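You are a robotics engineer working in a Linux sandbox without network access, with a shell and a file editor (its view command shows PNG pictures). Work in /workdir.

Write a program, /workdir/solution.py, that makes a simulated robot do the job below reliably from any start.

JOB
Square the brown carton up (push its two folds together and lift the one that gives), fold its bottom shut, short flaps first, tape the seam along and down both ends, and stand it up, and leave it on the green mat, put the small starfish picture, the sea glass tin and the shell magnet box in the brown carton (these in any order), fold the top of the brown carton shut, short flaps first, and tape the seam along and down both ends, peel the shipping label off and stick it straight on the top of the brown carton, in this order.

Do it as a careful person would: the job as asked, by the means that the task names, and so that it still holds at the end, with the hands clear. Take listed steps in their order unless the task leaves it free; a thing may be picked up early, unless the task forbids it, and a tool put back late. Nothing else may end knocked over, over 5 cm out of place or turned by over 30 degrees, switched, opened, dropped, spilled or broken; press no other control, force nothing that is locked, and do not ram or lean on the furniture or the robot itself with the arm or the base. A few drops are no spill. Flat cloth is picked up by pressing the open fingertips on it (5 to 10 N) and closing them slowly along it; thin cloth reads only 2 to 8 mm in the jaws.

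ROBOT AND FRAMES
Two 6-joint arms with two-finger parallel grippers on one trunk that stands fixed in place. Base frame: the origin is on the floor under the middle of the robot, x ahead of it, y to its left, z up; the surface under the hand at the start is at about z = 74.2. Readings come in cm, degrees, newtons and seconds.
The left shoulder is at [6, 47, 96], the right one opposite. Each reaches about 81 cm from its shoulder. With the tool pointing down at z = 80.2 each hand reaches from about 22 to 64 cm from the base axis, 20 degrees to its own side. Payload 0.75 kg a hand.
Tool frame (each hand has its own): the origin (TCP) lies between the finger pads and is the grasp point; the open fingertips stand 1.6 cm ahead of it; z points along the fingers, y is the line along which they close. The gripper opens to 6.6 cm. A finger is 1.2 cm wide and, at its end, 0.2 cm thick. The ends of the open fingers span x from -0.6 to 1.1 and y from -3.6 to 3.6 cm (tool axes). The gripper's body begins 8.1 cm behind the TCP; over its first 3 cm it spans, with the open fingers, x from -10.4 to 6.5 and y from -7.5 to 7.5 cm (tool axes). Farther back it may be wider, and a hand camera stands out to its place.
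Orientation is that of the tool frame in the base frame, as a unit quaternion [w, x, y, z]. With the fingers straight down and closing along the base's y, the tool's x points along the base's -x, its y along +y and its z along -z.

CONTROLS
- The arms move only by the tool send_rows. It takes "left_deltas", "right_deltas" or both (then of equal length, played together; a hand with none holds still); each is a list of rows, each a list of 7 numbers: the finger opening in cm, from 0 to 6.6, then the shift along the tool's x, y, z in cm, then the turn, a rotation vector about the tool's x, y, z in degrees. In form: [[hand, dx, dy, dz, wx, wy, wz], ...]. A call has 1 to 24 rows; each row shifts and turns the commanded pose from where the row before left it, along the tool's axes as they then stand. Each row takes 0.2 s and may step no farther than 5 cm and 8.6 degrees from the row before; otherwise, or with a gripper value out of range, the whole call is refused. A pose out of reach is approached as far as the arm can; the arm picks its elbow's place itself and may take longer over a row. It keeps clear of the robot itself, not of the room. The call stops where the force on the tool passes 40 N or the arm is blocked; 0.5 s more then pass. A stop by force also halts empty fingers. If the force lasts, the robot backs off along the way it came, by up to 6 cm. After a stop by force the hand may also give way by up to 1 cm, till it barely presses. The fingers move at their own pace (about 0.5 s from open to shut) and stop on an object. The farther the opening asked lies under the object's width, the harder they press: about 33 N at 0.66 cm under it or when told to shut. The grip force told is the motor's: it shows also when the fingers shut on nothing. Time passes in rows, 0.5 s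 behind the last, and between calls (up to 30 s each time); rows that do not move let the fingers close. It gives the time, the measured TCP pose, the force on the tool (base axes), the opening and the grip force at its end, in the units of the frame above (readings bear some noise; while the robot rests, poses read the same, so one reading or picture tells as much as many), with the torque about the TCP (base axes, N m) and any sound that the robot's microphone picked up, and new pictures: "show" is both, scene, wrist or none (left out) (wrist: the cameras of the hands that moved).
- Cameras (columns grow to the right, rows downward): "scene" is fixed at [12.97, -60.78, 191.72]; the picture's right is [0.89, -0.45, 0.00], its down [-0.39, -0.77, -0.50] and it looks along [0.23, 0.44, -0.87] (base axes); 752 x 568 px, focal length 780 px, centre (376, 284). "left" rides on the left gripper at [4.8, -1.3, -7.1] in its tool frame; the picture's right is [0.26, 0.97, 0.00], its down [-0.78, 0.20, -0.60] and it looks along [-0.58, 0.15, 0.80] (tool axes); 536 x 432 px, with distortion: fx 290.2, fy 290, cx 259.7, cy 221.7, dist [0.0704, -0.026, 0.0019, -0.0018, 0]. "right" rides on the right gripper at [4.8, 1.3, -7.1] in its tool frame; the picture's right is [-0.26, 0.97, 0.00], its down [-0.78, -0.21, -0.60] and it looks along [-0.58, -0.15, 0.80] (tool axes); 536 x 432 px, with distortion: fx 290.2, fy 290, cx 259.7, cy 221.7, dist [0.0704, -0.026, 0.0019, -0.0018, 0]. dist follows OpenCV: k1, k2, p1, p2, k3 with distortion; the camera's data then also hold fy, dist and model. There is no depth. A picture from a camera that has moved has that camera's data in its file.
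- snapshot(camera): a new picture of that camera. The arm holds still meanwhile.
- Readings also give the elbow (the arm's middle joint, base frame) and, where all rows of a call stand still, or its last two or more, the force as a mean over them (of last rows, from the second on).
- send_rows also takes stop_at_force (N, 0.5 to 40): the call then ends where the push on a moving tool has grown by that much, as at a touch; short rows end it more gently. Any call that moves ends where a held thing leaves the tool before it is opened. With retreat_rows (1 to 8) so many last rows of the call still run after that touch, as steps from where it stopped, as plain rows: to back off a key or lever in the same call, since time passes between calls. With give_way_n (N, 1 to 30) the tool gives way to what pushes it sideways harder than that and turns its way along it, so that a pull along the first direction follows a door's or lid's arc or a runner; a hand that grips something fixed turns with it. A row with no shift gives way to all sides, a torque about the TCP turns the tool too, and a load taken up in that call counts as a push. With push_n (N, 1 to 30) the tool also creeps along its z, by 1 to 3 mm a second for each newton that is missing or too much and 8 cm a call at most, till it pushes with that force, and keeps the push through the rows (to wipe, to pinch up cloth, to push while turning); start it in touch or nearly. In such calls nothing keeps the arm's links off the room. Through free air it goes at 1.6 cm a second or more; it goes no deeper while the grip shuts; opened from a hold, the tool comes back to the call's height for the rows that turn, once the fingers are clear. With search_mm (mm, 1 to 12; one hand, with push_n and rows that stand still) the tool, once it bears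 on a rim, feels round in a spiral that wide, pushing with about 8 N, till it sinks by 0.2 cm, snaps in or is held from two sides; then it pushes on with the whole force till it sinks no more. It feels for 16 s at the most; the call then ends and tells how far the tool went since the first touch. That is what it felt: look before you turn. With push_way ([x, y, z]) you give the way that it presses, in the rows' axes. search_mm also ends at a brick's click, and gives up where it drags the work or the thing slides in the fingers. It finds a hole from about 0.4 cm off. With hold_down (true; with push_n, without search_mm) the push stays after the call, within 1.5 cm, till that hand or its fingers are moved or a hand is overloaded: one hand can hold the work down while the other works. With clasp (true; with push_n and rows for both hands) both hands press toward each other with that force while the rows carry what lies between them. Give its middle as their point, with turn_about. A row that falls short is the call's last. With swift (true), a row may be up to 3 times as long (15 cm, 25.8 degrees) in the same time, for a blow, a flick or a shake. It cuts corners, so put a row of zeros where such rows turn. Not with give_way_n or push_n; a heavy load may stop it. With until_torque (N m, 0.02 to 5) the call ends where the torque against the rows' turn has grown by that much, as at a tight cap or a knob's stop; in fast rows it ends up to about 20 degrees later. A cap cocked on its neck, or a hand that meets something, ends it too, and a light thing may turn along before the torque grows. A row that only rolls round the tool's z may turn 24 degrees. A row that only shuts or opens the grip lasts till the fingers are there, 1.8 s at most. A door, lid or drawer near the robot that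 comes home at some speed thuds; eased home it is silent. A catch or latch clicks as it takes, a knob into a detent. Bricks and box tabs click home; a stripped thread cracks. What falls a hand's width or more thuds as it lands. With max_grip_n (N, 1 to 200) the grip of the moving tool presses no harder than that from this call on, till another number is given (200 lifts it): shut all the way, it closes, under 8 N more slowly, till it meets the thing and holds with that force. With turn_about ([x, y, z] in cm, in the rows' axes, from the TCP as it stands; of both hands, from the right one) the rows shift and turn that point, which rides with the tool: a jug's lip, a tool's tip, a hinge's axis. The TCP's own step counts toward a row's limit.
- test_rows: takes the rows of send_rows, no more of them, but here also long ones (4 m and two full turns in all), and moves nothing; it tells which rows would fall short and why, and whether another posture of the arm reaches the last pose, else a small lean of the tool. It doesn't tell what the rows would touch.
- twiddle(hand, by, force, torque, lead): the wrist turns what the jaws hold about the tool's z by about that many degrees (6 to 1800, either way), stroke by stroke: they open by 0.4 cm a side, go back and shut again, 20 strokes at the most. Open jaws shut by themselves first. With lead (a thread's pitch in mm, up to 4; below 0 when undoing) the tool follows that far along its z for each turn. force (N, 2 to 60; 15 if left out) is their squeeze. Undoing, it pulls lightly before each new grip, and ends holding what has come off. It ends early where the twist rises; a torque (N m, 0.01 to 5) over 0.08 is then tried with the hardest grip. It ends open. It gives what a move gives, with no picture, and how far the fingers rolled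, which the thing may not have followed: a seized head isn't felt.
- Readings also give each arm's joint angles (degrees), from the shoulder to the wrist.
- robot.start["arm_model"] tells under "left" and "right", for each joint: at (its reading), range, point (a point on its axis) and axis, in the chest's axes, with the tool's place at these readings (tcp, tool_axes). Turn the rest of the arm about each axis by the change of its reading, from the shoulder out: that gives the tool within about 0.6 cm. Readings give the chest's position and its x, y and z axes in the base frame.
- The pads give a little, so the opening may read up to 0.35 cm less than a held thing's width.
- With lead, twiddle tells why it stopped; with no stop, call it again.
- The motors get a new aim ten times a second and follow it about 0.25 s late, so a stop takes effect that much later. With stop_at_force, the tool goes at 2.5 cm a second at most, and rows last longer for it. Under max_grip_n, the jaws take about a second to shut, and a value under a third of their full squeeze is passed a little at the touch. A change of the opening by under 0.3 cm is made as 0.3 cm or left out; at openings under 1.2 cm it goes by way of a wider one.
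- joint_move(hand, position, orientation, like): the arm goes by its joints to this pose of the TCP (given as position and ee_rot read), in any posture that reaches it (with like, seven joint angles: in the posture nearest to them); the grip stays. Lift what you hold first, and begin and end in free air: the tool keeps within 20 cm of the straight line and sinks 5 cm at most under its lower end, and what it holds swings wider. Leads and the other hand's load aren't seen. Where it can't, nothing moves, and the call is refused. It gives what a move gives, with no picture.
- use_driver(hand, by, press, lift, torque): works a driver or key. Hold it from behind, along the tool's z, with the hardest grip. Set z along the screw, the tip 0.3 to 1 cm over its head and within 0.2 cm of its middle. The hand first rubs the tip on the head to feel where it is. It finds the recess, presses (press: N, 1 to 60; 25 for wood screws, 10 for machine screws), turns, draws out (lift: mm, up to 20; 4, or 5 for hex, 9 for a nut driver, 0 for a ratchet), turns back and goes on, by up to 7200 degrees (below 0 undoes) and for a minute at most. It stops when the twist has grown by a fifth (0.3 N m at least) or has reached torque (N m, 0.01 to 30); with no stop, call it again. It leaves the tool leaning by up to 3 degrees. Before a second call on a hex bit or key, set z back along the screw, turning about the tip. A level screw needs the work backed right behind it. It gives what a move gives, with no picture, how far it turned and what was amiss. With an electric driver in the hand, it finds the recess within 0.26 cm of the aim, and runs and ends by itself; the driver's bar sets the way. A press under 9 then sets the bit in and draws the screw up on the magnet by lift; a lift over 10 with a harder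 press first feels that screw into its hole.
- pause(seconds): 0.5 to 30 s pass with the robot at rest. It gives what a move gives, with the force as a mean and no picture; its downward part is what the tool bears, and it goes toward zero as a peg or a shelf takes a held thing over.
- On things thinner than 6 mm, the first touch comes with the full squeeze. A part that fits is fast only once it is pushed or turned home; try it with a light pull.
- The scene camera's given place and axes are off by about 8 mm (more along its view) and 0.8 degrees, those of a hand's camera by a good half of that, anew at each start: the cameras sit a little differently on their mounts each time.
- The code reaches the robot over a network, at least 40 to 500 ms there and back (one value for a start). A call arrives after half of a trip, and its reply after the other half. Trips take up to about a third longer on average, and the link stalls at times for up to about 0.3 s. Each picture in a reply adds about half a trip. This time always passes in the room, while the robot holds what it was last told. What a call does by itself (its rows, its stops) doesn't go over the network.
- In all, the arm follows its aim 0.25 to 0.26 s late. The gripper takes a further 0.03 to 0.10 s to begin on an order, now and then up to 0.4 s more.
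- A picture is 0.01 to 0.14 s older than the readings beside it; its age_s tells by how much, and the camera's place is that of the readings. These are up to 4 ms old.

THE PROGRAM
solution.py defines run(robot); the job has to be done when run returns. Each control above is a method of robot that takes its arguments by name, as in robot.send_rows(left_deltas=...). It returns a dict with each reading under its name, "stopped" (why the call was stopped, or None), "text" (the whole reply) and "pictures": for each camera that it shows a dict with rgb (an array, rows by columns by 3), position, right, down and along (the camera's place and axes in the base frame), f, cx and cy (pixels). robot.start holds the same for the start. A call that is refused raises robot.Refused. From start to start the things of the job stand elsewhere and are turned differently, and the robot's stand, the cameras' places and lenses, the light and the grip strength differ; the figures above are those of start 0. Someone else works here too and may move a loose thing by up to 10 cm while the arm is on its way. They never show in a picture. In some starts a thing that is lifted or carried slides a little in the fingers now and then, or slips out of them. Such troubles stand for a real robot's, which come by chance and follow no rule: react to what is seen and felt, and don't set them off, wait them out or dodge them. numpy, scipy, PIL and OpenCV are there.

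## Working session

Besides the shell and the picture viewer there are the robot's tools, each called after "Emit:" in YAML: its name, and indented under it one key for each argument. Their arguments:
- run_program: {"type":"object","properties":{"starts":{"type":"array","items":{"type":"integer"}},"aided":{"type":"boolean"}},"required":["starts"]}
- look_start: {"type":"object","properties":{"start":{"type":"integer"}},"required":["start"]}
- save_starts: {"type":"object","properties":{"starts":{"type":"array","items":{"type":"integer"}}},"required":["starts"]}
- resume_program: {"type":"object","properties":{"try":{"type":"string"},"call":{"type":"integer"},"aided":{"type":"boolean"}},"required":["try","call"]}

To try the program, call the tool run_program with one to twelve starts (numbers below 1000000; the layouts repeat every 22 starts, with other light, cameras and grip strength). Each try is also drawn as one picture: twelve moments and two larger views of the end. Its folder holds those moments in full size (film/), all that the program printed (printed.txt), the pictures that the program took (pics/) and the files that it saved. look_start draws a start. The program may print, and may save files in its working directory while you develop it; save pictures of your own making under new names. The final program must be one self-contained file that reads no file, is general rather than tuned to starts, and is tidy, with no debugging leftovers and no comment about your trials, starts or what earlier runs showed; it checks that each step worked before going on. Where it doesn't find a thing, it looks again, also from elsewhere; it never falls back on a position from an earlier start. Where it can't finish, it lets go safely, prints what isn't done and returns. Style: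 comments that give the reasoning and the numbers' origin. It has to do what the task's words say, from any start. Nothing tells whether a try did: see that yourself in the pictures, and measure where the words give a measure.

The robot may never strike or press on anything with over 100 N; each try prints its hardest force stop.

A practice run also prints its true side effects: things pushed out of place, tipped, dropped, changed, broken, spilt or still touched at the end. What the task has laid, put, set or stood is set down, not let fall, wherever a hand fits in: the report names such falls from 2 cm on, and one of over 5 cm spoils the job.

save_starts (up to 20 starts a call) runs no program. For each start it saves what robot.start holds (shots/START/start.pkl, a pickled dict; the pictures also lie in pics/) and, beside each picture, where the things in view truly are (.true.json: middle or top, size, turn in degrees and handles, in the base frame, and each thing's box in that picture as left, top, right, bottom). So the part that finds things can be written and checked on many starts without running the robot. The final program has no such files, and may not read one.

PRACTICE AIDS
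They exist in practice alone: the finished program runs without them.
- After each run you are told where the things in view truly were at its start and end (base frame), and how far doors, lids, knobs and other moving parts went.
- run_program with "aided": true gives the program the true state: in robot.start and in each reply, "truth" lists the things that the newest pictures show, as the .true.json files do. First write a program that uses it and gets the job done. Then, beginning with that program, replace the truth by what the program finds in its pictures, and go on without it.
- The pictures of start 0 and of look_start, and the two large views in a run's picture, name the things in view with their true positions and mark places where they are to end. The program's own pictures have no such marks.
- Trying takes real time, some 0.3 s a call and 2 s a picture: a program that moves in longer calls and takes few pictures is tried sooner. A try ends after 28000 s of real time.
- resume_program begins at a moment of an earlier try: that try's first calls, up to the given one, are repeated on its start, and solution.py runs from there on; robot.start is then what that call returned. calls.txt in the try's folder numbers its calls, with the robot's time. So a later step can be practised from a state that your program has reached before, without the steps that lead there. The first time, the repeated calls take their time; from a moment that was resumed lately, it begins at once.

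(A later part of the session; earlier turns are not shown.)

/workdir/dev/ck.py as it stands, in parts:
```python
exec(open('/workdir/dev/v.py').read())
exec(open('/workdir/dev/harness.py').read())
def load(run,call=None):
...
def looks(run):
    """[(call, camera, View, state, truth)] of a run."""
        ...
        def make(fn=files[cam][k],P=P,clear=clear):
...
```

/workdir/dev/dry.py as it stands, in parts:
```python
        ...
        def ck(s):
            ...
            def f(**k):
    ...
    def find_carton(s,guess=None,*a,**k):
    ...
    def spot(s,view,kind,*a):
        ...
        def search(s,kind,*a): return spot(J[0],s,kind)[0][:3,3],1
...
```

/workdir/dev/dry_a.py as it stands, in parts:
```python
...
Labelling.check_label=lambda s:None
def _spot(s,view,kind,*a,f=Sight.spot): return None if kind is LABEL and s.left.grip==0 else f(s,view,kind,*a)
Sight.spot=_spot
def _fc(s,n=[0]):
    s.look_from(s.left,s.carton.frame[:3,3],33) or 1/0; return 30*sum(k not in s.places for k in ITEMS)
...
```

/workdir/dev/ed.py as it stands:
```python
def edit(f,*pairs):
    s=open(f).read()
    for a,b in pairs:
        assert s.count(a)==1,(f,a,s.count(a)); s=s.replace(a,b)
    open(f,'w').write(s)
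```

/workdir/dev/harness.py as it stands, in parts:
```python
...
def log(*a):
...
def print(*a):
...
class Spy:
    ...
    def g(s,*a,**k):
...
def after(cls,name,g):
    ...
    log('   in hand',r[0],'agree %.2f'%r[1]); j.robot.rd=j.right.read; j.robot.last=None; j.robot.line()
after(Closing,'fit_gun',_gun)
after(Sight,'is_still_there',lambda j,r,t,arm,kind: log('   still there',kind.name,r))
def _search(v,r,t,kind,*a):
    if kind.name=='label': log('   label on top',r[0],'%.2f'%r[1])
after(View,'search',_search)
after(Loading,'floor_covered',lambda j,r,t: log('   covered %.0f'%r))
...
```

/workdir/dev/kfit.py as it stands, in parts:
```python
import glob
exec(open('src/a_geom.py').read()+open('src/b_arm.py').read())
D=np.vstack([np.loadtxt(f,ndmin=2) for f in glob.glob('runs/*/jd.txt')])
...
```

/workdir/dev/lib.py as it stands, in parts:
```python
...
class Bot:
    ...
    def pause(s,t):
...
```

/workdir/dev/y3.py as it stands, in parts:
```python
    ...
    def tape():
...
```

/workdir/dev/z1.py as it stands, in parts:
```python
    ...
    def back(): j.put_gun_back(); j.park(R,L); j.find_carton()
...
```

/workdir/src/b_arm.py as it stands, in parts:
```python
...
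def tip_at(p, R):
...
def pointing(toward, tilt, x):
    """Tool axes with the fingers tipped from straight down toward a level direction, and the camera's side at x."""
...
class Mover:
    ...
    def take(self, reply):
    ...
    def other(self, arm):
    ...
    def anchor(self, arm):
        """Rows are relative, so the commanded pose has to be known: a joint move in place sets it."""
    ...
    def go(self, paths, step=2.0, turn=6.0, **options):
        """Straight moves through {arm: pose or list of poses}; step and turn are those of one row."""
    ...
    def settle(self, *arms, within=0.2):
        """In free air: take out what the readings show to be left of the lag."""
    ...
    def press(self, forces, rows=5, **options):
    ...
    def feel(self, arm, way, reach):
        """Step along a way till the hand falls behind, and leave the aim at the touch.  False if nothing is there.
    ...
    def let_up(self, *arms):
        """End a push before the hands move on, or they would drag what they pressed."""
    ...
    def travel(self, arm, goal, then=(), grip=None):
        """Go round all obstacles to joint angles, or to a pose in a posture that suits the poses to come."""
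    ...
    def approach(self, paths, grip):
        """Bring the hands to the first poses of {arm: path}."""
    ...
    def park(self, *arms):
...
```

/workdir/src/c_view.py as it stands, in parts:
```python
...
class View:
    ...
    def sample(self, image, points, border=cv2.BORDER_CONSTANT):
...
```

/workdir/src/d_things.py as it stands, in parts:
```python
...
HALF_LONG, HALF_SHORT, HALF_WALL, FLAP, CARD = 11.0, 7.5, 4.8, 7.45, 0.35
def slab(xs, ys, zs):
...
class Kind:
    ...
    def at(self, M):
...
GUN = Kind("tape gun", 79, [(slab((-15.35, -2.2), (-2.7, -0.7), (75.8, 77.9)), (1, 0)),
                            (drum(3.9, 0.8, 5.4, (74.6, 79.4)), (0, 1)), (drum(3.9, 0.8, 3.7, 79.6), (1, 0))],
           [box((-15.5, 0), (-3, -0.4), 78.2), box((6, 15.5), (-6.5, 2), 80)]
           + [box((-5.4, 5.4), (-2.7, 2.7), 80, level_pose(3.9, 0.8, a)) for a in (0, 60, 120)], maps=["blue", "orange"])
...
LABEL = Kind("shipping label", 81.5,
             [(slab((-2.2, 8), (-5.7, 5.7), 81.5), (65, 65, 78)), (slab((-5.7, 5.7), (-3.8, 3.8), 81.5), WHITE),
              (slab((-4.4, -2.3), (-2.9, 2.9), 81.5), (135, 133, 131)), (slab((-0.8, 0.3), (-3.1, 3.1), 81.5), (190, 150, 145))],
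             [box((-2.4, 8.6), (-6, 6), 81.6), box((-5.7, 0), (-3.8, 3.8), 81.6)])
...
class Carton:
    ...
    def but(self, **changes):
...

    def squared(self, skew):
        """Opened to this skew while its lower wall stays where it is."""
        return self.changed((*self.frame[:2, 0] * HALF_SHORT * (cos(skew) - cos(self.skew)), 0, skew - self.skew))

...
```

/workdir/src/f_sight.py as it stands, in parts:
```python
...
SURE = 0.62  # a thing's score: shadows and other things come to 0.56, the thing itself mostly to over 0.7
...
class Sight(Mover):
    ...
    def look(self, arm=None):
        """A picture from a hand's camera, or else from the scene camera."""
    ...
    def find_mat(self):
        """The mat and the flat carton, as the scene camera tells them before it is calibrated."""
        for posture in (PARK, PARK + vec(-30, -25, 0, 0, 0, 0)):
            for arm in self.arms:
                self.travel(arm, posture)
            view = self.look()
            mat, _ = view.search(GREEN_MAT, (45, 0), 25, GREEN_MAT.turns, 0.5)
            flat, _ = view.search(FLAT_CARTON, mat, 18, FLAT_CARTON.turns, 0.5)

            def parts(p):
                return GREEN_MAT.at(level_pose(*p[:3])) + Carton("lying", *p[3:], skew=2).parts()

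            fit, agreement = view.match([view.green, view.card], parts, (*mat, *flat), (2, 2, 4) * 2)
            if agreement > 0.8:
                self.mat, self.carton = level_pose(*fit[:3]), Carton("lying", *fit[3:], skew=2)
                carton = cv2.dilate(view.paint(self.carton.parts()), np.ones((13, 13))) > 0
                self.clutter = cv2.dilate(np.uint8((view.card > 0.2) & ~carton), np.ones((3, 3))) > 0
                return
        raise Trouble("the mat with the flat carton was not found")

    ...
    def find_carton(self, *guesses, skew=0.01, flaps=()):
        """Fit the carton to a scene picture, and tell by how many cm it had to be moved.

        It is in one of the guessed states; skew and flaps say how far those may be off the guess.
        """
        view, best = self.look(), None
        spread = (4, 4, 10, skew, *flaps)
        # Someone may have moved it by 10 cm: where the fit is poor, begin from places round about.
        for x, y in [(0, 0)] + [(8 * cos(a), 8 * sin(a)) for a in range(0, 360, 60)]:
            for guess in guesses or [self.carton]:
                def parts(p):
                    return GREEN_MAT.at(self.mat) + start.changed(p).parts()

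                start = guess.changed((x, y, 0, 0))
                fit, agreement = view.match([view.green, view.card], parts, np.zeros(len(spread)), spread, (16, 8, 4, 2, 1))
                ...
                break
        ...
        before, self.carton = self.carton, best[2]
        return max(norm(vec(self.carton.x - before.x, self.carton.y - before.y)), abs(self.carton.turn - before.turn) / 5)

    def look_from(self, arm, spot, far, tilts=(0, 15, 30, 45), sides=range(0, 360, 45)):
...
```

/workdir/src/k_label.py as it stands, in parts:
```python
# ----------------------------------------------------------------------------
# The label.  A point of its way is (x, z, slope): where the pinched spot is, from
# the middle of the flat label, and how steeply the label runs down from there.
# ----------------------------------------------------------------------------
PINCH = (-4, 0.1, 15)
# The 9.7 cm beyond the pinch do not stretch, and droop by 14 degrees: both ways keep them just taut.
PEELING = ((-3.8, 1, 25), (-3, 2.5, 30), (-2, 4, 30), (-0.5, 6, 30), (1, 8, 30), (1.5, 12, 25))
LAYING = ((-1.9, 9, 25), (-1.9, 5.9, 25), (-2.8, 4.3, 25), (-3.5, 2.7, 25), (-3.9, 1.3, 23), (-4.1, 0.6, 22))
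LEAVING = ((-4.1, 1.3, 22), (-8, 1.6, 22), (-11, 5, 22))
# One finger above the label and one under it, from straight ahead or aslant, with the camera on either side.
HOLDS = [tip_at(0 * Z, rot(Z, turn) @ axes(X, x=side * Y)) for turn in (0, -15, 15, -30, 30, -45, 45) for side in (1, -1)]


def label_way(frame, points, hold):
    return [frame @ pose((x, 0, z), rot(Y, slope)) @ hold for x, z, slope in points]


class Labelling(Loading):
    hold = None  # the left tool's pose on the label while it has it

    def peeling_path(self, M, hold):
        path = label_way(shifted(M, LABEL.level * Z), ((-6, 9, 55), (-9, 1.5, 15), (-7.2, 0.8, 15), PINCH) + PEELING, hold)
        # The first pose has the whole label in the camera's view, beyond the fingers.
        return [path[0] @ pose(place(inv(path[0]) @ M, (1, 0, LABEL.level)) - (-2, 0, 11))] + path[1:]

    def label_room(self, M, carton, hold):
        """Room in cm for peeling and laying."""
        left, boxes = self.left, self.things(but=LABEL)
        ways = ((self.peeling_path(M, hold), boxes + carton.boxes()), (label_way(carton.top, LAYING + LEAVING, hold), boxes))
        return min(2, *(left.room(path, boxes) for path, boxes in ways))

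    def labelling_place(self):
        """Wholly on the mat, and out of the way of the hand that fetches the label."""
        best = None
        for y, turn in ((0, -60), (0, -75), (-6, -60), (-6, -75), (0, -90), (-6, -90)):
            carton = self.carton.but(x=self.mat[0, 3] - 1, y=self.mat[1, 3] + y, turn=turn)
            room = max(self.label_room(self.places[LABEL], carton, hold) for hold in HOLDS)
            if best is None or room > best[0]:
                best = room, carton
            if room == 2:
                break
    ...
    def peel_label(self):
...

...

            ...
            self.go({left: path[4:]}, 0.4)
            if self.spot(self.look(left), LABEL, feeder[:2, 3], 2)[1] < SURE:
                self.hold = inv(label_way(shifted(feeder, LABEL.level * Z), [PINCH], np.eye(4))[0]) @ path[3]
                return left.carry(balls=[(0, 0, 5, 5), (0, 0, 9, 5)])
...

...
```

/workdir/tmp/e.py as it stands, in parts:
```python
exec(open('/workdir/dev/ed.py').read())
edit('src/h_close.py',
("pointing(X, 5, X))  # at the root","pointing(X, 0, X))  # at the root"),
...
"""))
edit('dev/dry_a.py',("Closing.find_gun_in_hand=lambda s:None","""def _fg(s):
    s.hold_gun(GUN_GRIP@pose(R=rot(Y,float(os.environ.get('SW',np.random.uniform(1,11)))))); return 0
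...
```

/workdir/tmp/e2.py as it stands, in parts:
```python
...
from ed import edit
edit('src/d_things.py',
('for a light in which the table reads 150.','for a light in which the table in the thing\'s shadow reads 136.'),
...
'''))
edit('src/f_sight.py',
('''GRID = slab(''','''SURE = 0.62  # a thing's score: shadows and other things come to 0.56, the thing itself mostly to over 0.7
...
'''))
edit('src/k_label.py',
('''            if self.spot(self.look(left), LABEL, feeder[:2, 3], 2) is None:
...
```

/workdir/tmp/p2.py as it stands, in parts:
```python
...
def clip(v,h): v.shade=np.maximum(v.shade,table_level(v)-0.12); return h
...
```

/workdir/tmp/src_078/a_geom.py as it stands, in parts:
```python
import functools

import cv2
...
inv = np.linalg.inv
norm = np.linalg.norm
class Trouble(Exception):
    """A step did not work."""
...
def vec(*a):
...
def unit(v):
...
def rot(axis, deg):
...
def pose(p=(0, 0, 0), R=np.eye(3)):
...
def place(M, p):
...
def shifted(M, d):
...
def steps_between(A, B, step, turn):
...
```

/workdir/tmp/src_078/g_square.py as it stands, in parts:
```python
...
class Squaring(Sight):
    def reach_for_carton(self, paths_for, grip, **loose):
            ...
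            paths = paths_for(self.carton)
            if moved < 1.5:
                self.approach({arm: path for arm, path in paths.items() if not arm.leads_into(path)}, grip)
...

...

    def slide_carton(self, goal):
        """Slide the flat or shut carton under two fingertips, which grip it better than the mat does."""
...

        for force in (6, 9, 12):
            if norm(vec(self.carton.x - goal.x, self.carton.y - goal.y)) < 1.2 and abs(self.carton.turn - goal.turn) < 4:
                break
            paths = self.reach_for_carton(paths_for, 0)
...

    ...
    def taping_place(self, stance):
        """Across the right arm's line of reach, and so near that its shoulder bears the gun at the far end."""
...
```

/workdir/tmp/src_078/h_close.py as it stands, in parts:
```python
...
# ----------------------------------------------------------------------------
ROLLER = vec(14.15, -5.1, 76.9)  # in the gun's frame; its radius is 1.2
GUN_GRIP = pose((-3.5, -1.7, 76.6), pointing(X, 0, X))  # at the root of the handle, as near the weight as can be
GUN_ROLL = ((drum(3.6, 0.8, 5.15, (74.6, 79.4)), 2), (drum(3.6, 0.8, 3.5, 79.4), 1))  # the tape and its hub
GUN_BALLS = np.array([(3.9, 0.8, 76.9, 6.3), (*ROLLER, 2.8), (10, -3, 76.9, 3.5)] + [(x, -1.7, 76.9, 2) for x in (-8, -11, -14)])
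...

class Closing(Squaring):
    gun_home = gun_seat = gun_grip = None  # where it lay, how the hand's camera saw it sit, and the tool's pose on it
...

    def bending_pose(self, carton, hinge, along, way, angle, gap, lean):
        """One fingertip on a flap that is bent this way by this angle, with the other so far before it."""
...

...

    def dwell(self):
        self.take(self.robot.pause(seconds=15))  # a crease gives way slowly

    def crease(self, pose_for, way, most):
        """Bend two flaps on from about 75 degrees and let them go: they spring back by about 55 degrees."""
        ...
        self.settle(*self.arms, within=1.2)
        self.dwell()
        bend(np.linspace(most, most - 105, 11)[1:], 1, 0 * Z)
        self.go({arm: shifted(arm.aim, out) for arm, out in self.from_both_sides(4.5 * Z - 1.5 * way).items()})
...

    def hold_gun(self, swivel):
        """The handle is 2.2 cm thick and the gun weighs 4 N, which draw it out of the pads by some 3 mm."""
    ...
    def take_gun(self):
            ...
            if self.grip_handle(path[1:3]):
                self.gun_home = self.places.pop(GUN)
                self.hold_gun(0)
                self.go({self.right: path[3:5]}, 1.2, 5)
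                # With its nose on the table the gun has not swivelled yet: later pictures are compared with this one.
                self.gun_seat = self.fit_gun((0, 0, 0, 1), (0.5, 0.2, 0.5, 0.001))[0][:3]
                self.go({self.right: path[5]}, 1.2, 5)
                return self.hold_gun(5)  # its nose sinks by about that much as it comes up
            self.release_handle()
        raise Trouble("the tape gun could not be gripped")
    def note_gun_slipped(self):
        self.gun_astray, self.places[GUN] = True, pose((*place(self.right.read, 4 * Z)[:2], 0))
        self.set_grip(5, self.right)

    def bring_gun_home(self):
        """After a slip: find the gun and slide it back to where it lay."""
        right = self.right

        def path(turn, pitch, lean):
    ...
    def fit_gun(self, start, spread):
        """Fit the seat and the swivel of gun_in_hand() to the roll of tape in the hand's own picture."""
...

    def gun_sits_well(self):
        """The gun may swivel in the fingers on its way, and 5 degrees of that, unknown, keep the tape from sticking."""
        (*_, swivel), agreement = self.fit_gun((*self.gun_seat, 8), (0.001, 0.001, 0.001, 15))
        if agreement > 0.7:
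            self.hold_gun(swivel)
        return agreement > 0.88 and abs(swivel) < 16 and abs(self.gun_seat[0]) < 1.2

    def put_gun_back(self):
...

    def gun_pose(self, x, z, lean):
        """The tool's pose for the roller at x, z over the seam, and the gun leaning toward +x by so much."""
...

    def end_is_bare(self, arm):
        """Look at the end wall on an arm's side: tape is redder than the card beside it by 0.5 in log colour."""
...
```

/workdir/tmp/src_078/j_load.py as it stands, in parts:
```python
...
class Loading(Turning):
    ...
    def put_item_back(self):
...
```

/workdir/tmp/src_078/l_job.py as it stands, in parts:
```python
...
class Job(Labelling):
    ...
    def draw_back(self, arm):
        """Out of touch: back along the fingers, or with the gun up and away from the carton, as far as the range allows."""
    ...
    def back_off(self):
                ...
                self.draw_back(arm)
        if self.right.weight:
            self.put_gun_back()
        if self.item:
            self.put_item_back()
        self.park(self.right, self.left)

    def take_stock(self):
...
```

View /workdir/tmp/m.png

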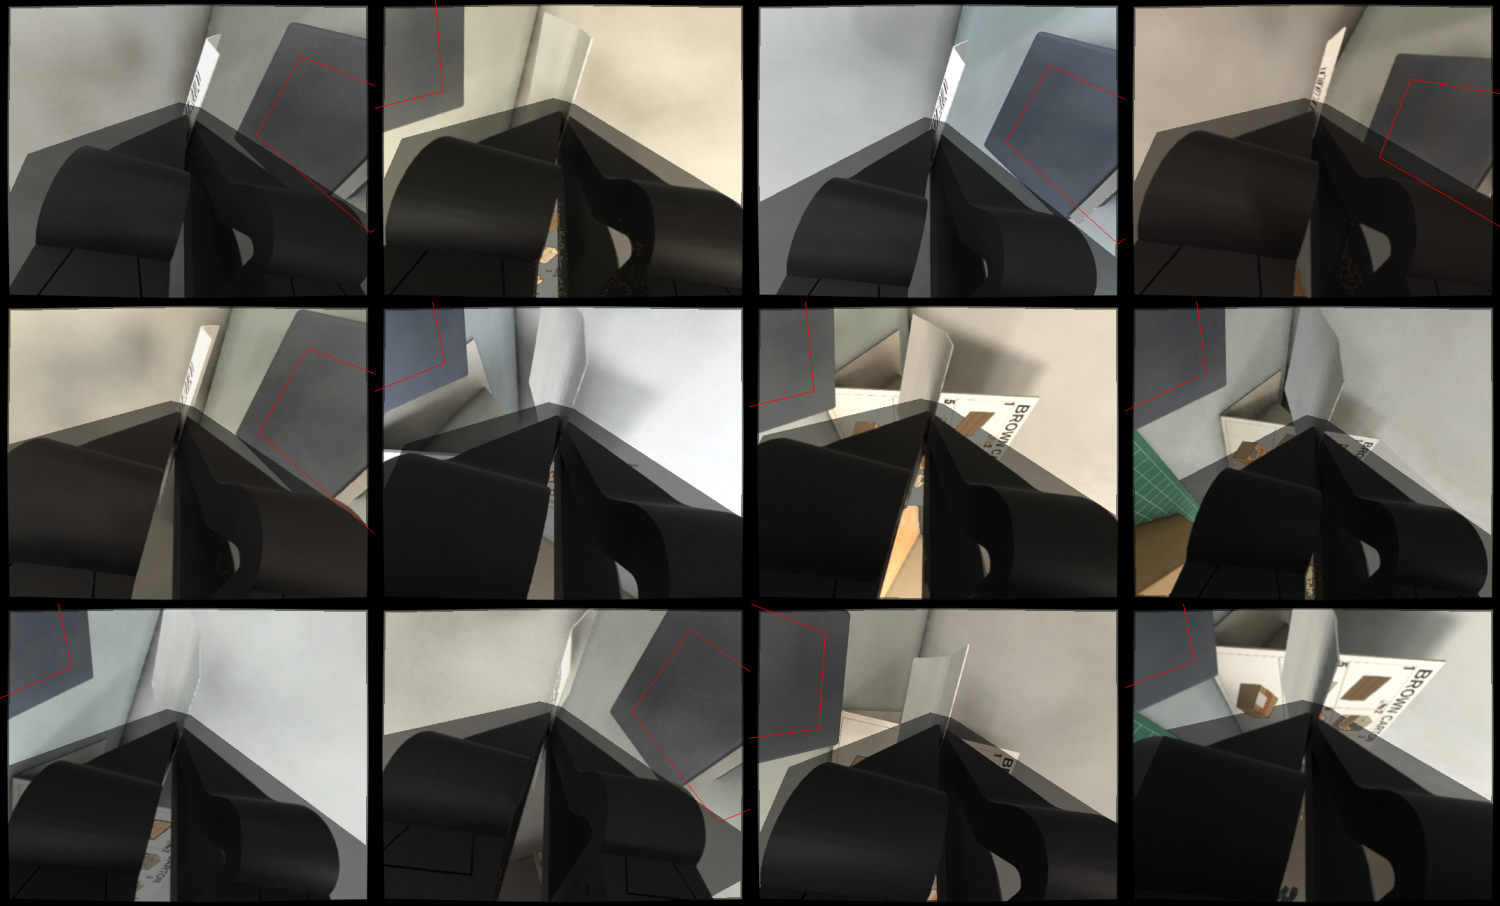

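```bash
cd /workdir && cat > tmp/e4.py <<'E'
import sys; sys.path.insert(0,'dev')
from ed import edit
edit('src/k_label.py',
('''            if self.spot(self.look(left), LABEL, feeder[:2, 3], 2)[1] < SURE:
''','''            if feeder_is_bare(self.look(left), feeder):
'''),
('''class Labelling(Loading):
''','''def feeder_is_bare(view, feeder):
    """Whether the place of the label's far end is as dark as the feeder beyond it; the label is paler by 0.5."""
    under, beyond = (view.sample(view.shade * view.clear, place(feeder, slab(xs, range(-3, 4), LABEL.level))[None])
                     for xs in ((3, 4, 5), (6.5, 7)))
    return np.percentile(under, 90) < np.percentile(beyond, 90) + 0.25


class Labelling(Loading):
'''))
s=open('src/h_close.py').read()
a=s.index('    def bending_pose'); b=s.index('    def hold_gun'); c=s.index('    def gun_pose'); d=s.index('    def end_is_bare')
flaps,gun,rest=s[a:b],s[b:c],s[d:]
head=s[s.index('ROLLER = '):s.index('class Closing')]
open('src/h_close.py','w').write('''# ----------------------------------------------------------------------------
# Folding an end of the carton shut.  Poses are in the frame of the rim:
# x along the seam, toward the right arm's end, and z up.
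# ----------------------------------------------------------------------------
class Folding(Squaring):
'''+flaps+'\n')
open('src/h_gun.py','w').write('''# ----------------------------------------------------------------------------
# Taking the tape gun up and putting it back.
# ----------------------------------------------------------------------------
'''+head+'''class GunHandling(Folding):
    gun_home = None  # where it lay
    gun_astray = False  # it has not been seen there since it was taken
    gun_seat = gun_width = None  # how the hand's camera saw it sit, and the fingers' opening then
    gun_swivel = gun_grip = None  # how far its nose is taken to have sunk, and the tool's pose on it

'''+gun+'\n')
open('src/h_tape.py','w').write('''# ----------------------------------------------------------------------------
# Taping: up one end, along the seam and down the other end.  A point of the way
# is (x, z, lean): the roller's axis in the rim's frame, and how far the gun leans
# toward +x.  About 1 N m twists the gun in the fingers, so it always leans the
# way that the roller is pushed.
# ----------------------------------------------------------------------------
END, TOP = HALF_LONG + CARD + 1.2, CARD / 2 + 1.2  # the roller on an end wall and on the flaps
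LEG = -4.2  # each strip goes nearly half way down, short of the other's end
OVER, BESIDE = (7, 6, 30), (17, 4, 45)


class Closing(GunHandling):
    taped = None  # the stance in which the carton was last taped

    def gun_pose(self, x, z, lean):
        R = rot(Y, lean) @ np.column_stack([-Z, X, -Y])
        return self.carton.rim @ pose(vec(x, 0, z) - R @ ROLLER, R) @ self.gun_grip

    def roller_at(self, tool):
        return place(inv(self.carton.rim) @ tool, self.right.point)

    def roll(self, points, push=(0, 0), step=0.45):
        """Take the roller through the points, while its push (x, z) grows to the one given."""
        right, push = self.right, self.carton.rim[:3, :3] @ vec(push[0], 0, push[1])
        self.go({right: [self.gun_pose(*point) for point in points]}, step, 4, push={right: push})
        if right.width > self.gun_width + 0.33:  # twisted by 15 degrees
            raise Trouble("the roller has caught")
        if right.width < self.gun_width - 0.15:
            raise Trouble("the tape gun has slid in the fingers")

    def find_wall(self, way):
        self.settle(self.right)
        if not self.feel(self.right, way * self.carton.rim[:3, 0], 4):
            raise Trouble("the roller did not meet the carton")
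        return self.roller_at(self.right.aim)[0]

    def lay_tape(self, start, end, press):
        """Press the roller on and roll it from one point to the other.  False if the tape does not stick.

        It sticks under 5 N or more and within 1.3 cm of the seam, and only then is the roll heard to rip.
        4 degrees of swivel move the roller by that much, so while it is silent other swivels are tried.
        """
        swivel, off = self.gun_swivel, vec(*-unit(press), 0)
        for change in (0, 4, -4, 8):
            if change:
                self.roll([end + off])
                self.hold_gun(swivel + change)
                self.roll([start + off])
            self.heard = ""
            self.roll([start], press)
            self.roll([end], press + 3 * unit(np.subtract(end, start)[:2]))  # the tape pulls back with about 3 N
            if "rip" in self.heard:
                return True
        return False

    def tape_near_end(self):
        """Up the wall and over the edge.  Returns where the roller is to come down; None if the tape does not stick."""
        self.roll([BESIDE], step=2)
        self.find_carton()
        self.roll([(END + 2.3, LEG, 45)], step=1)
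        x = self.find_wall(-1)
        way = (x, LEG, 45), (x, LEG + 1.3, 47), (x, -0.3, 55)
        if not all(self.lay_tape(start, end, (-6.5, 0)) for start, end in zip(way, way[1:])):
            self.roll([(x + 3, LEG, 45), BESIDE], step=1)
            return None
        self.roll([(x, 0.5, 55)], (-5, 3))
        # A roller that is at all low catches on the flaps' ends, so it hops over them.
        self.roll([(x + 0.5, TOP + 1.5, 45)], (0, 3))
        self.roll([(x - 2, TOP + 1.5, 20)], (0, 2))
        # A twist that parts the fingers by 1 mm leaves the roller 14 mm behind.
        return x - 2.5 - np.clip(14 * (self.right.width - self.gun_width), 0, 1.5), TOP, 20

    def tape_flaps(self, *way):
        for start, end in zip(way, way[1:]):
            if not self.lay_tape(start, end, (0, -7)) or "snap" in self.heard:
                raise Trouble("the tape does not stick to the flaps")

    def hold_beside_seam(self):
        """The left hand makes way, and holds the carton down beside the tape.  Returns its way there."""
        left, rim, R = self.left, self.carton.rim, pointing(unit((1, -1, 0)), 45, -Z)
        way = [rim @ tip_at(vec(*at), R) for at in ((-6, 9, 7), (0, 5.5, 4), (0, 5.5, 0.4))]
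        self.let_up(left)
        self.go({left: [shifted(left.aim, 2 * Z), shifted(left.aim, rim[:3, :3] @ vec(-4, 0, 6))]}, 1)
        left.grip = 0
        self.go({left: way[:2]})
        self.settle(left)
        self.go({left: way[2]}, 0.7)
        self.press({left: -16 * Z})
        self.find_carton()
        return way

    def tape_far_end(self, top):
        """Over the edge, which shows as the roller sinks under the top, and down the wall.  Returns the wall's x."""
        for beyond in (0, 0.5, 1, 1.5):
            if self.roller_at(self.right.read)[2] > top - 0.6:
                self.roll([(0.3 - END - beyond, top - 0.5, -40)], (-1, -4))
        self.roll([(-END - 1.2, -0.6, -60)])
        x = self.find_wall(1)
        self.lay_tape((x, -0.8, -60), (x, LEG - 0.5, -60), (6, 0))  # end_is_bare() sees whether it stuck
        return x

    def cut_tape(self, x):
        """Drawn away by 10 cm, the gun cuts it.  It swings about the hand, as the shoulder could not lift it farther out."""
        for away, rise, lean in ((1, -0.6, -30), (6.5, -0.3, -12), (9, 0.3, -3), (11, 1, 5), (14, 3, 10)):
            if away < 10 or not self.heard.endswith("snap"):
                self.roll([(x - away, LEG + rise, lean)], step=0.7)
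        if not self.heard.endswith("snap"):
            raise Trouble("the tape was not cut")

    def tape_seam(self, most_swivel):
        """Begins with the left hand on the flaps.  Returns early, with it still there, where a new grip may help."""
        left, right = self.arms
        way = (OVER, BESIDE, (END, LEG, 48), (END, 0, 60), (0, TOP, 15), (-END, TOP, -30), (-END, LEG, -60), (-26, -2, 10))
        self.approach({right: [self.gun_pose(*point) for point in way]}, 0)
        landing = self.gun_sits_well(most_swivel) and self.tape_near_end()
        if not landing:
            return
        self.tape_flaps(landing, (4.5, TOP, 18), (0, TOP, 15))
        self.press({right: -6 * Z})
        top = self.roller_at(right.read)[2]
        holding = self.hold_beside_seam()  # half the seam is enough to keep the flaps shut
        self.tape_flaps((0, top, 15), (-5, top, 10), (1.7 - END, top, -15))
        x = self.tape_far_end(top)
        self.cut_tape(x)
        self.taped = self.carton.stance
        self.let_up(left)
        self.go({right: [self.gun_pose(x - 9, 1, 5), self.gun_pose(x - 4, 7, 10)], left: holding[1::-1]}, 1)
        self.travel(right, self.gun_pose(*OVER))
        self.gun_sits_well(most_swivel)

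    def tape_up(self):
        for most_swivel in (11, 11, 18, 18, 18):
            self.take_gun()
            self.tape_seam(most_swivel)
            self.put_gun_back()
            if self.taped == self.carton.stance:
                return
        raise Trouble("the tape could not be got to stick")

'''+rest)
E
python3 tmp/e4.py; cat src/h_gun.py | sed -n 15,40p
```

```text
class GunHandling(Folding):
    gun_home = None  # where it lay
    gun_astray = False  # it has not been seen there since it was taken
    gun_seat = gun_width = None  # how the hand's camera saw it sit, and the fingers' opening then
    gun_swivel = gun_grip = None  # how far its nose is taken to have sunk, and the tool's pose on it

    def hold_gun(self, swivel):
        """The handle is 2.2 cm thick and the gun weighs 4 N, which draw it out of the pads by some 3 mm."""
        gun = gun_in_hand(0.3 * X, swivel)
        self.gun_grip = inv(gun)
        balls = np.column_stack([place(gun, GUN_BALLS[:, :3]), GUN_BALLS[:, 3]])
        self.right.carry(1.5, balls, 4.0, place(gun, (2, -0.5, 76.9)), place(gun, ROLLER))

    def gun_path(self, home):
        """Tool poses to look at the gun, to reach it, and to raise it.

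        Lifted flat, the gun swivels in the fingers, so it is rolled on to its edge with its nose on the table.
        The hand begins with 11 degrees of that roll, which keeps the forearm off the end of its turn.
        """
        def rolled(point, roll, dip=0):
            return home @ pose(point, rot(Y, dip) @ rot(X, roll)) @ pose(-point)

        # The camera sees nothing beyond its own side of the hand, so the hand looks from a tipped pose.
        look = rolled(GUN_GRIP[:3, 3], 30) @ pose((-2, -1.7, 91), pointing(X, 28, X))
        reach = [rolled(GUN_GRIP[:3, 3], 11) @ GUN_GRIP @ pose(-back * Z) for back in (6, 0)]
```

```bash
cd /workdir && cat > tmp/e5.py <<'E'
import sys; sys.path.insert(0,'dev')
from ed import edit
edit('src/h_gun.py',
('''        self.gun_grip = inv(gun)
''','''        self.gun_swivel, self.gun_grip = swivel, inv(gun)
'''),
('''                self.gun_home = self.places.pop(GUN)
                self.hold_gun(0)
                self.go({self.right: path[3:5]}, 1.2, 5)
                # With its nose on the table the gun has not swivelled yet: later pictures are compared with this one.
                self.gun_seat = self.fit_gun((0, 0, 0, 1), (0.5, 0.2, 0.5, 0.001))[0][:3]
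                self.go({self.right: path[5]}, 1.2, 5)
                return self.hold_gun(5)  # its nose sinks by about that much as it comes up
''','''                here, self.gun_astray = self.places.pop(GUN), True
                if self.gun_home is None or steps_between(here, self.gun_home, 3, 12) > 1:  # someone else has moved it
                    self.gun_home = here
                self.hold_gun(0)
                self.go({self.right: path[3:5]}, 1.2, 5)
                # With its nose on the table the gun's swivel is known: later pictures are compared with this one.
                self.gun_seat = self.fit_gun((0, 0, 0, SWIVEL - 0.8), (0.5, 0.2, 0.5, 0.001))[0][:3]
                self.go({self.right: path[5]}, 1.2, 5)
                self.gun_width = self.right.width
                return self.hold_gun(SWIVEL)
'''),
('''GUN_ROLL = ''','''SWIVEL = 4.8  # degrees by which its nose sinks round the pads, give or take 1.5
GUN_ROLL = '''),
('''        self.gun_astray, self.places[GUN] = True, pose((*place(self.right.read, 4 * Z)[:2], 0))
''','''        self.places[GUN] = pose((*place(self.right.read, 4 * Z)[:2], 0))
'''),
('''        """After a slip: find the gun and slide it back to where it lay."""
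''','''        """See that the gun lies where it lay; after a slip, find it and slide it back there."""
'''),
('''    def gun_sits_well(self):
        """The gun may swivel in the fingers on its way, and 5 degrees of that, unknown, keep the tape from sticking."""
        (*_, swivel), agreement = self.fit_gun((*self.gun_seat, 8), (0.001, 0.001, 0.001, 15))
        if agreement > 0.7:
            self.hold_gun(swivel)
        return agreement > 0.88 and abs(swivel) < 16 and abs(self.gun_seat[0]) < 1.2
''','''    def gun_sits_well(self, most_swivel):
        """It may swivel on in the fingers.  The picture shows only more than the usual, and that about 2 degrees short."""
        (*_, swivel), agreement = self.fit_gun((*self.gun_seat, 8), (0.001, 0.001, 0.001, 15))
        self.hold_gun(swivel + 2 if swivel > 6 and agreement > 0.7 else SWIVEL)
        return agreement > 0.88 and self.gun_swivel < most_swivel and abs(self.gun_seat[0]) < 1.2
'''))
edit('src/h_tape.py',
('''            self.take_gun()
            self.tape_seam(most_swivel)
            self.put_gun_back()
            if self.taped == self.carton.stance:
                return
''','''            try:
                self.take_gun()
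                self.tape_seam(most_swivel)
                self.put_gun_back()
            except Slipped:
                self.note_gun_slipped()
            if self.taped == self.carton.stance:
                return self.bring_gun_home()
'''))
edit('src/h_close.py',
('''    def dwell(self):
        self.take(self.robot.pause(seconds=15))  # a crease gives way slowly

''',''),
('''        self.dwell()
''','''        self.take(self.robot.pause(seconds=15))  # a crease gives way slowly
'''),
('''        left, right = self.arms
        for _ in range(3):
            if max(self.carton.flaps[2:]) < 25:
''','''        left, right = self.arms
        if min(self.carton.flaps) > 25:  # folded once already, and perhaps pushed away since
            self.slide_carton(self.taping_place(self.carton.stance).but(flaps=self.carton.flaps), 3)
        for _ in range(3):
            if max(self.carton.flaps[2:]) < 25:
'''))
edit('src/g_square.py',
('def slide_carton(self, goal):','def slide_carton(self, goal, within=1.2):'),
('''            if norm(vec(self.carton.x - goal.x, self.carton.y - goal.y)) < 1.2 and abs(self.carton.turn - goal.turn) < 4:
''','''            if self.carton.off(goal) < within:
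'''))
edit('src/d_things.py',
('''    def squared(self, skew):
''','''    def off(self, other):
        """How far it is from another place, in cm; 4 degrees of turn move its ends by about 1 cm."""
        return max(norm((self.x - other.x, self.y - other.y)), abs(self.turn - other.turn) / 4)

    def squared(self, skew):
'''))
edit('src/f_sight.py',
('''        return max(norm(vec(self.carton.x - before.x, self.carton.y - before.y)), abs(self.carton.turn - before.turn) / 5)
''','''        return self.carton.off(before)
'''))
edit('src/g_square.py',('if moved < 1.5:','if moved < 1.7:'))
edit('src/l_job.py',
('''        for arm in self.arms:
            arm.push = 0 * Z
            self.anchor(arm)
''','''        left, right = self.arms
        right.push = 0 * Z
        if right.weight and left.push.any():  # the tape would drag the carton, so that is held till the tape is cut
            with contextlib.suppress(Trouble):
                self.anchor(right)
                self.press({left: left.push})
                self.draw_back(right)
                self.draw_back(right)
        for arm in self.arms:
            arm.push = 0 * Z
            self.anchor(arm)
'''),
('''        if self.right.weight:
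            self.put_gun_back()
        if self.item:
            self.put_item_back()
        self.park(self.right, self.left)
''','''        if right.weight:
            self.put_gun_back()
        if self.item:
            self.put_item_back()
        self.park(right, left)
'''))
edit('src/a_geom.py',('import functools\n','import contextlib\nimport functools\n'))
edit('dev/dry_a.py',("return None if kind is LABEL and s.left.grip==0 else f(s,view,kind,*a)","return f(s,view,kind,*a)"),("Sight.spot=_spot\n","Sight.spot=_spot; g['feeder_is_bare']=lambda *a:True\n"))
edit('dev/harness.py',("after(Closing,'fit_gun',_gun)","after(Closing,'fit_gun',_gun)\nafter(Closing,'hold_gun',lambda j,r,t,s: log('   swivel %.1f'%s))\ndef _bare(v,f,g=feeder_is_bare):\n    r=g(v,f); log('   feeder bare',r); return r\nfeeder_is_bare=_bare"))
E
python3 tmp/e5.py; dev/set.sh None None False; cat > tmp/p9.py <<'E'
exec(open('/workdir/dev/ck.py').read())
import re
def vals(view,feeder):
    under, beyond = (view.sample(view.shade * view.clear, place(feeder, slab(xs, range(-3, 4), LABEL.level))[None]) for xs in ((3, 4, 5), (6.5, 7)))
    return '%.2f-%.2f=%.2f(%d)'%(np.percentile(under,90),np.percentile(beyond,90),np.percentile(under,90)-np.percentile(beyond,90),(under>1).sum())
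for run in sorted(glob.glob('runs/07[68]_*')):
    L=open(run+'/log.txt').read()
    m=re.search(r'== peel call (\d+)',L); e=re.search(r'== lay call (\d+)',L)
    if not e: continue
    P=at(run[5:],'lay').places[LABEL]
    print(run[5:],[vals(make(),P) for n,cam,make,st,tr in looks(run[5:]) if cam=='left' and int(m[1])<n<=int(e[1])])
E
python3 tmp/p9.py; dev/dr.sh 0 3 5 11 17 19
```

```text
076_start13 ['2.74-2.24=0.50(21)', '2.20-2.22=-0.03(21)']
076_start19 ['2.76-2.23=0.53(21)', '2.31-2.29=0.02(18)']
076_start2 ['2.79-2.28=0.51(21)', '2.25-2.24=0.01(21)']
076_start22 ['2.76-2.22=0.54(21)', '2.10-2.10=-0.00(16)']
076_start23 ['2.75-2.23=0.52(21)', '2.26-2.26=0.00(21)']
076_start25 ['2.79-2.29=0.50(21)', '2.33-2.30=0.03(12)']
076_start28 ['2.72-2.24=0.48(21)', '2.32-2.32=-0.00(16)']
078_start27 ['2.79-2.35=0.43(21)', '2.19-2.20=-0.01(15)']
078_start33 ['2.72-2.17=0.55(21)', '2.23-2.25=-0.01(12)']
078_start34 ['2.75-2.21=0.53(21)', '2.19-2.16=0.03(21)']
078_start38 ['2.77-2.24=0.53(21)', '2.16-2.15=0.01(21)']
078_start50 ['2.72-2.25=0.47(21)', '2.21-2.22=-0.01(9)']
078_start54 ['2.72-2.18=0.55(21)', '2.16-2.16=0.00(21)']
3 21s cpu == end call 455 t 1065 tw 12 5 4 4 7 12 11 5 12 fold_shut.l:10/9.9/s9 take_gun.r:14/-2.1/s30 tape_seam.r:23/0.7/s25 tape_seam.l:24/10.8/s9 put_gun_back.r:12/-2.9/s17 turn_over.l:17/0.7/s46 load.l:15/-2.2/s32 peel_label.l:25/-1.4/s16
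0 25s cpu == end call 444 t 1062 tw 12 1 6 6 5 12 10 2 5 4 12 take_gun.r:12/-5.1/s48 tape_seam.r:24/0.7/s26 put_gun_back.r:15/-4.9/s42 turn_over.l:10/1.0/s42 load.l:21/-2.2/s28 peel_label.l:21/-1.4/s33
5 20s cpu == end call 479 t 1115 tw 12 2 2 4 7 12 11 12 11 1 12 square_up.l:5/-0.5/s30 square_up.r:34/4.5/s9 take_gun.r:9/-2.1/s29 tape_seam.r:28/-0.6/s18 put_gun_back.r:7/-2.9/s16 turn_over.l:16/0.7/s47 load.l:6/-2.2/s31 peel_label.l:31/-1.4/s16
11 22s cpu == end call 481 t 1108 tw 11 12 11 6 5 5 5 12 11 5 6 6 4 12 fold_shut.l:6/9.6/s10 take_gun.r:12/-2.1/s36 put_gun_back.r:14/-2.9/s20 turn_over.l:23/1.0/s39 load.l:4/-2.2/s39 peel_label.l:23/-1.4/s24
17 29s cpu == end call 477 t 1123 tw 13 1 12 13 1 2 3 12 11 4 5 6 6 13 fold_shut.l:7/11.5/s10 fold_shut.r:2/10.7/s23 take_gun.r:12/-3.4/s52 put_gun_back.r:15/-3.7/s34 load.l:3/-2.2/s32 peel_label.l:16/-1.4/s38
19 24s cpu == end call 506 t 1160 tw 12 3 3 5 12 11 12 11 12 11 5 5 6 7 12 take_gun.r:12/-2.1/s29 tape_seam.r:24/0.6/s16 put_gun_back.r:9/-2.9/s12 turn_over.l:19/-0.2/s46 load.l:17/-2.2/s22 peel_label.l:30/-1.4/s28
```

```bash
cd /workdir && dev/sum.sh 078 | cut -c1-250; dev/sum.sh 076 | cut -c1-250; tail -2 solution.py
```

```text
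## 26 tape2 call 910 t 1790 | 451  4 (left: LEFT;   bare right True;   bare right True;929  9 (right: LEFT;982  thud, thud;982  7 (right: LEFT;1081  thud;1081  9 (right: LEFT;GAVE UP fold2;
close_end Trouble the tape does not reach down both ends
close_end Trouble the tape does not reach down both ends
close_end _tape tape_up take_gun bring_gun_home survey Trouble the tape gun was not found
## 27 end call 996 t 2013 |    bare right True;
close_end Trouble the tape does not reach down both ends
## 29 tape call 240 t 537 | GAVE UP fold;
close_end _tape tape_up tape_seam find_wall Trouble the roller did not meet the carton
close_end fold_shut fold_long_flaps reach_for_carton approach travel Trouble the path is out of the left arm's range
close_end fold_shut fold_long_flaps reach_for_carton approach travel Trouble the path is out of the left arm's range
## 30 tape call 395 t 850 | 346 STOP stopped (right: the arm was blocked;GAVE UP fold;
close_end _tape tape_up tape_seam roll Trouble the roller has caught
close_end _tape tape_up Trouble the tape could not be got to stick
close_end fold_shut fold_long_flaps reach_for_carton approach travel Trouble the path is out of the right arm's range
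## 33 end call 1011 t 2155 |    bare left True;
close_end Trouble the tape does not reach down both ends
## 34 end call 808 t 1711 | 
## 37 tape call 928 t 1631 | GAVE UP fold;
close_end _tape tape_up tape_seam roll Trouble the roller has caught
close_end _tape tape_up Trouble the tape could not be got to stick
close_end _tape tape_up tape_seam roll Trouble the roller has caught
## 38 end call 832 t 1762 | 511  4 (left: LEFT;
## 40 tape2 call 618 t 1355 | GAVE UP fold2;
close_end _tape tape_up tape_seam roll Trouble the roller has caught
close_end fold_shut fold_long_flaps reach_for_carton approach travel Trouble the path is out of the right arm's range
close_end fold_shut fold_long_flaps reach_for_carton approach travel Trouble the path is out of the right arm's range
## 50 end call 835 t 1654 | 
## 53 load call 441 t 931 | GAVE UP load;
load put_in pick_up reach_for Trouble the starfish picture could not be made out from close by
load put_in pick_up reach_for Trouble the starfish picture could not be made out from close by
load put_in pick_up reach_for Trouble the starfish picture could not be made out from close by
## 54 end call 827 t 1788 | 
## 2 end call 908 t 1886 | INJECT after take_gun;INJECT after take_gun;793  5 (right: the arm was blocked;
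close_end _tape tape_up tape_seam find_wall Trouble the roller did not meet the carton
close_end _tape tape_up tape_seam find_wall Trouble the roller did not meet the carton
## 8 fold2 call 599 t 1234 | 481  4 (left: LEFT;GAVE UP fold2;
load put_in reach_for_carton Trouble the carton does not stay in its place
close_end fold_shut fold_long_flaps reach_for_carton approach travel Trouble the path is out of the left arm's range
close_end fold_shut fold_long_flaps reach_for_carton approach travel Trouble the path is out of the left arm's range
close_end fold_shut fold_long_flaps reach_for_carton approach travel Trouble the path is out of the left arm's range
## 13 end call 984 t 2010 | INJECT after take_gun;520  2 (left: the force on the tool passed its limit at 41 N;INJECT after take_gun;866  7 (right: the arm was blocked;
load put_in pick_up settle play Trouble the arm was stopped: stopped in row 2 (left hand): the force on the tool passed its limit at 41 N (the readings are from after the stop); the commande
close_end _tape tape_up tape_seam find_wall Trouble the roller did not meet the carton
## 14 tape2 call 891 t 1778 | INJECT after pick_up;INJECT after pick_up;551  2 (left: the force on the tool passed its limit at 41 N;INJECT after pick_up;746  1 (right: the arm was blocked;826  22 (right: the arm was blocked;GAVE UP fold2;
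load put_in settle play Trouble the arm was stopped: stopped in row 2 (left hand): the force on the tool passed its limit at 41 N (the readings are from after the stop); the commande
close_end _tape tape_up tape_seam roll go play Shortfall the arm was stopped: stopped in row 1 (right hand): the arm was blocked; the commanded pose is now the measured one
close_end _tape tape_up tape_seam roll go play Shortfall the arm was stopped: stopped in row 22 (right hand): the arm was blocked; the commanded pose is now the measured one
close_end _tape tape_up tape_seam find_wall Trouble the roller did not meet the carton
## 17 tape call 345 t 752 | 300  1 (right: the arm was blocked;427  2 (left: the force on the tool passed its limit at 45 N;GAVE UP fold;
close_end _tape tape_up tape_seam press play Shortfall the arm was stopped: stopped in row 1 (right hand): the arm was blocked; the commanded pose is now the measured one
close_end _tape tape_up tape_seam roll go Trouble the path is out of the right arm's range
close_end fold_shut fold_long_flaps reach_for_carton approach settle play Trouble the arm was stopped: stopped in row 2 (left hand): the force on the tool passed its limit at 45 N (the reading
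## 19 end call 999 t 2037 | INJECT after pinch_and_bend;INJECT after find_gun_in_hand;INJECT after pick_up;INJECT after feel;893  13 (right: the arm was blocked;
close_end fold_shut fold_short_flaps fail Trouble injected
close_end _tape tape_up tape_seam fail Trouble injected
load put_in fail Trouble injected
close_end _tape tape_up tape_seam find_wall fail Trouble injected
## 22 end call 789 t 1699 | 478  6 (left: the force on the tool passed its limit at 46 N;
load put_in pick_up go play Trouble the arm was stopped: stopped in row 6 (left hand): the force on the tool passed its limit at 46 N (the readings are from after the stop); the commande
## 23 end call 857 t 1937 | 
load put_in reach_for_carton Trouble the carton does not stay in its place
load put_in reach_for_carton Trouble the carton does not stay in its place
## 25 end call 1114 t 2446 | 884  22 (right: the arm was blocked;
load put_in reach_for_carton Trouble the carton does not stay in its place
load put_in reach_for_carton Trouble the carton does not stay in its place
close_end _tape tape_up tape_seam find_wall Trouble the roller did not meet the carton
close_end _tape tape_up tape_seam roll go play Shortfall the arm was stopped: stopped in row 22 (right hand): the arm was blocked; the commanded pose is now the measured one
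## 28 end call 779 t 1660 | 
## 31 square call 121 t 252 | 132  3 (right: the force on the tool passed its limit at 42 ;156  3 (right: the force on the tool passed its limit at 44 ;179  6 (right: the force on the tool passed its limit at 47 ;GAVE UP square;
square_up slide_carton press play Trouble the arm was stopped: stopped in row 3 (right hand): the force on the tool passed its limit at 42 N (the readings are from after the stop); the command
square_up slide_carton press play Trouble the arm was stopped: stopped in row 3 (right hand): the force on the tool passed its limit at 44 N (the readings are from after the stop); the command
square_up slide_carton go play Trouble the arm was stopped: stopped in row 6 (right hand): the force on the tool passed its limit at 47 N (the readings are from after the stop); the command
## 32 tape2 call 808 t 1707 | 659  thud;659  9 (right: LEFT;GAVE UP fold2;
close_end _tape tape_up put_gun_back bring_gun_home survey Trouble the tape gun was not found
close_end _tape tape_up take_gun reach_for survey Trouble the tape gun was not found
close_end _tape tape_up take_gun reach_for survey Trouble the tape gun was not found
EXP={}
CK=None; UNTIL=None; INSPECT=False
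```

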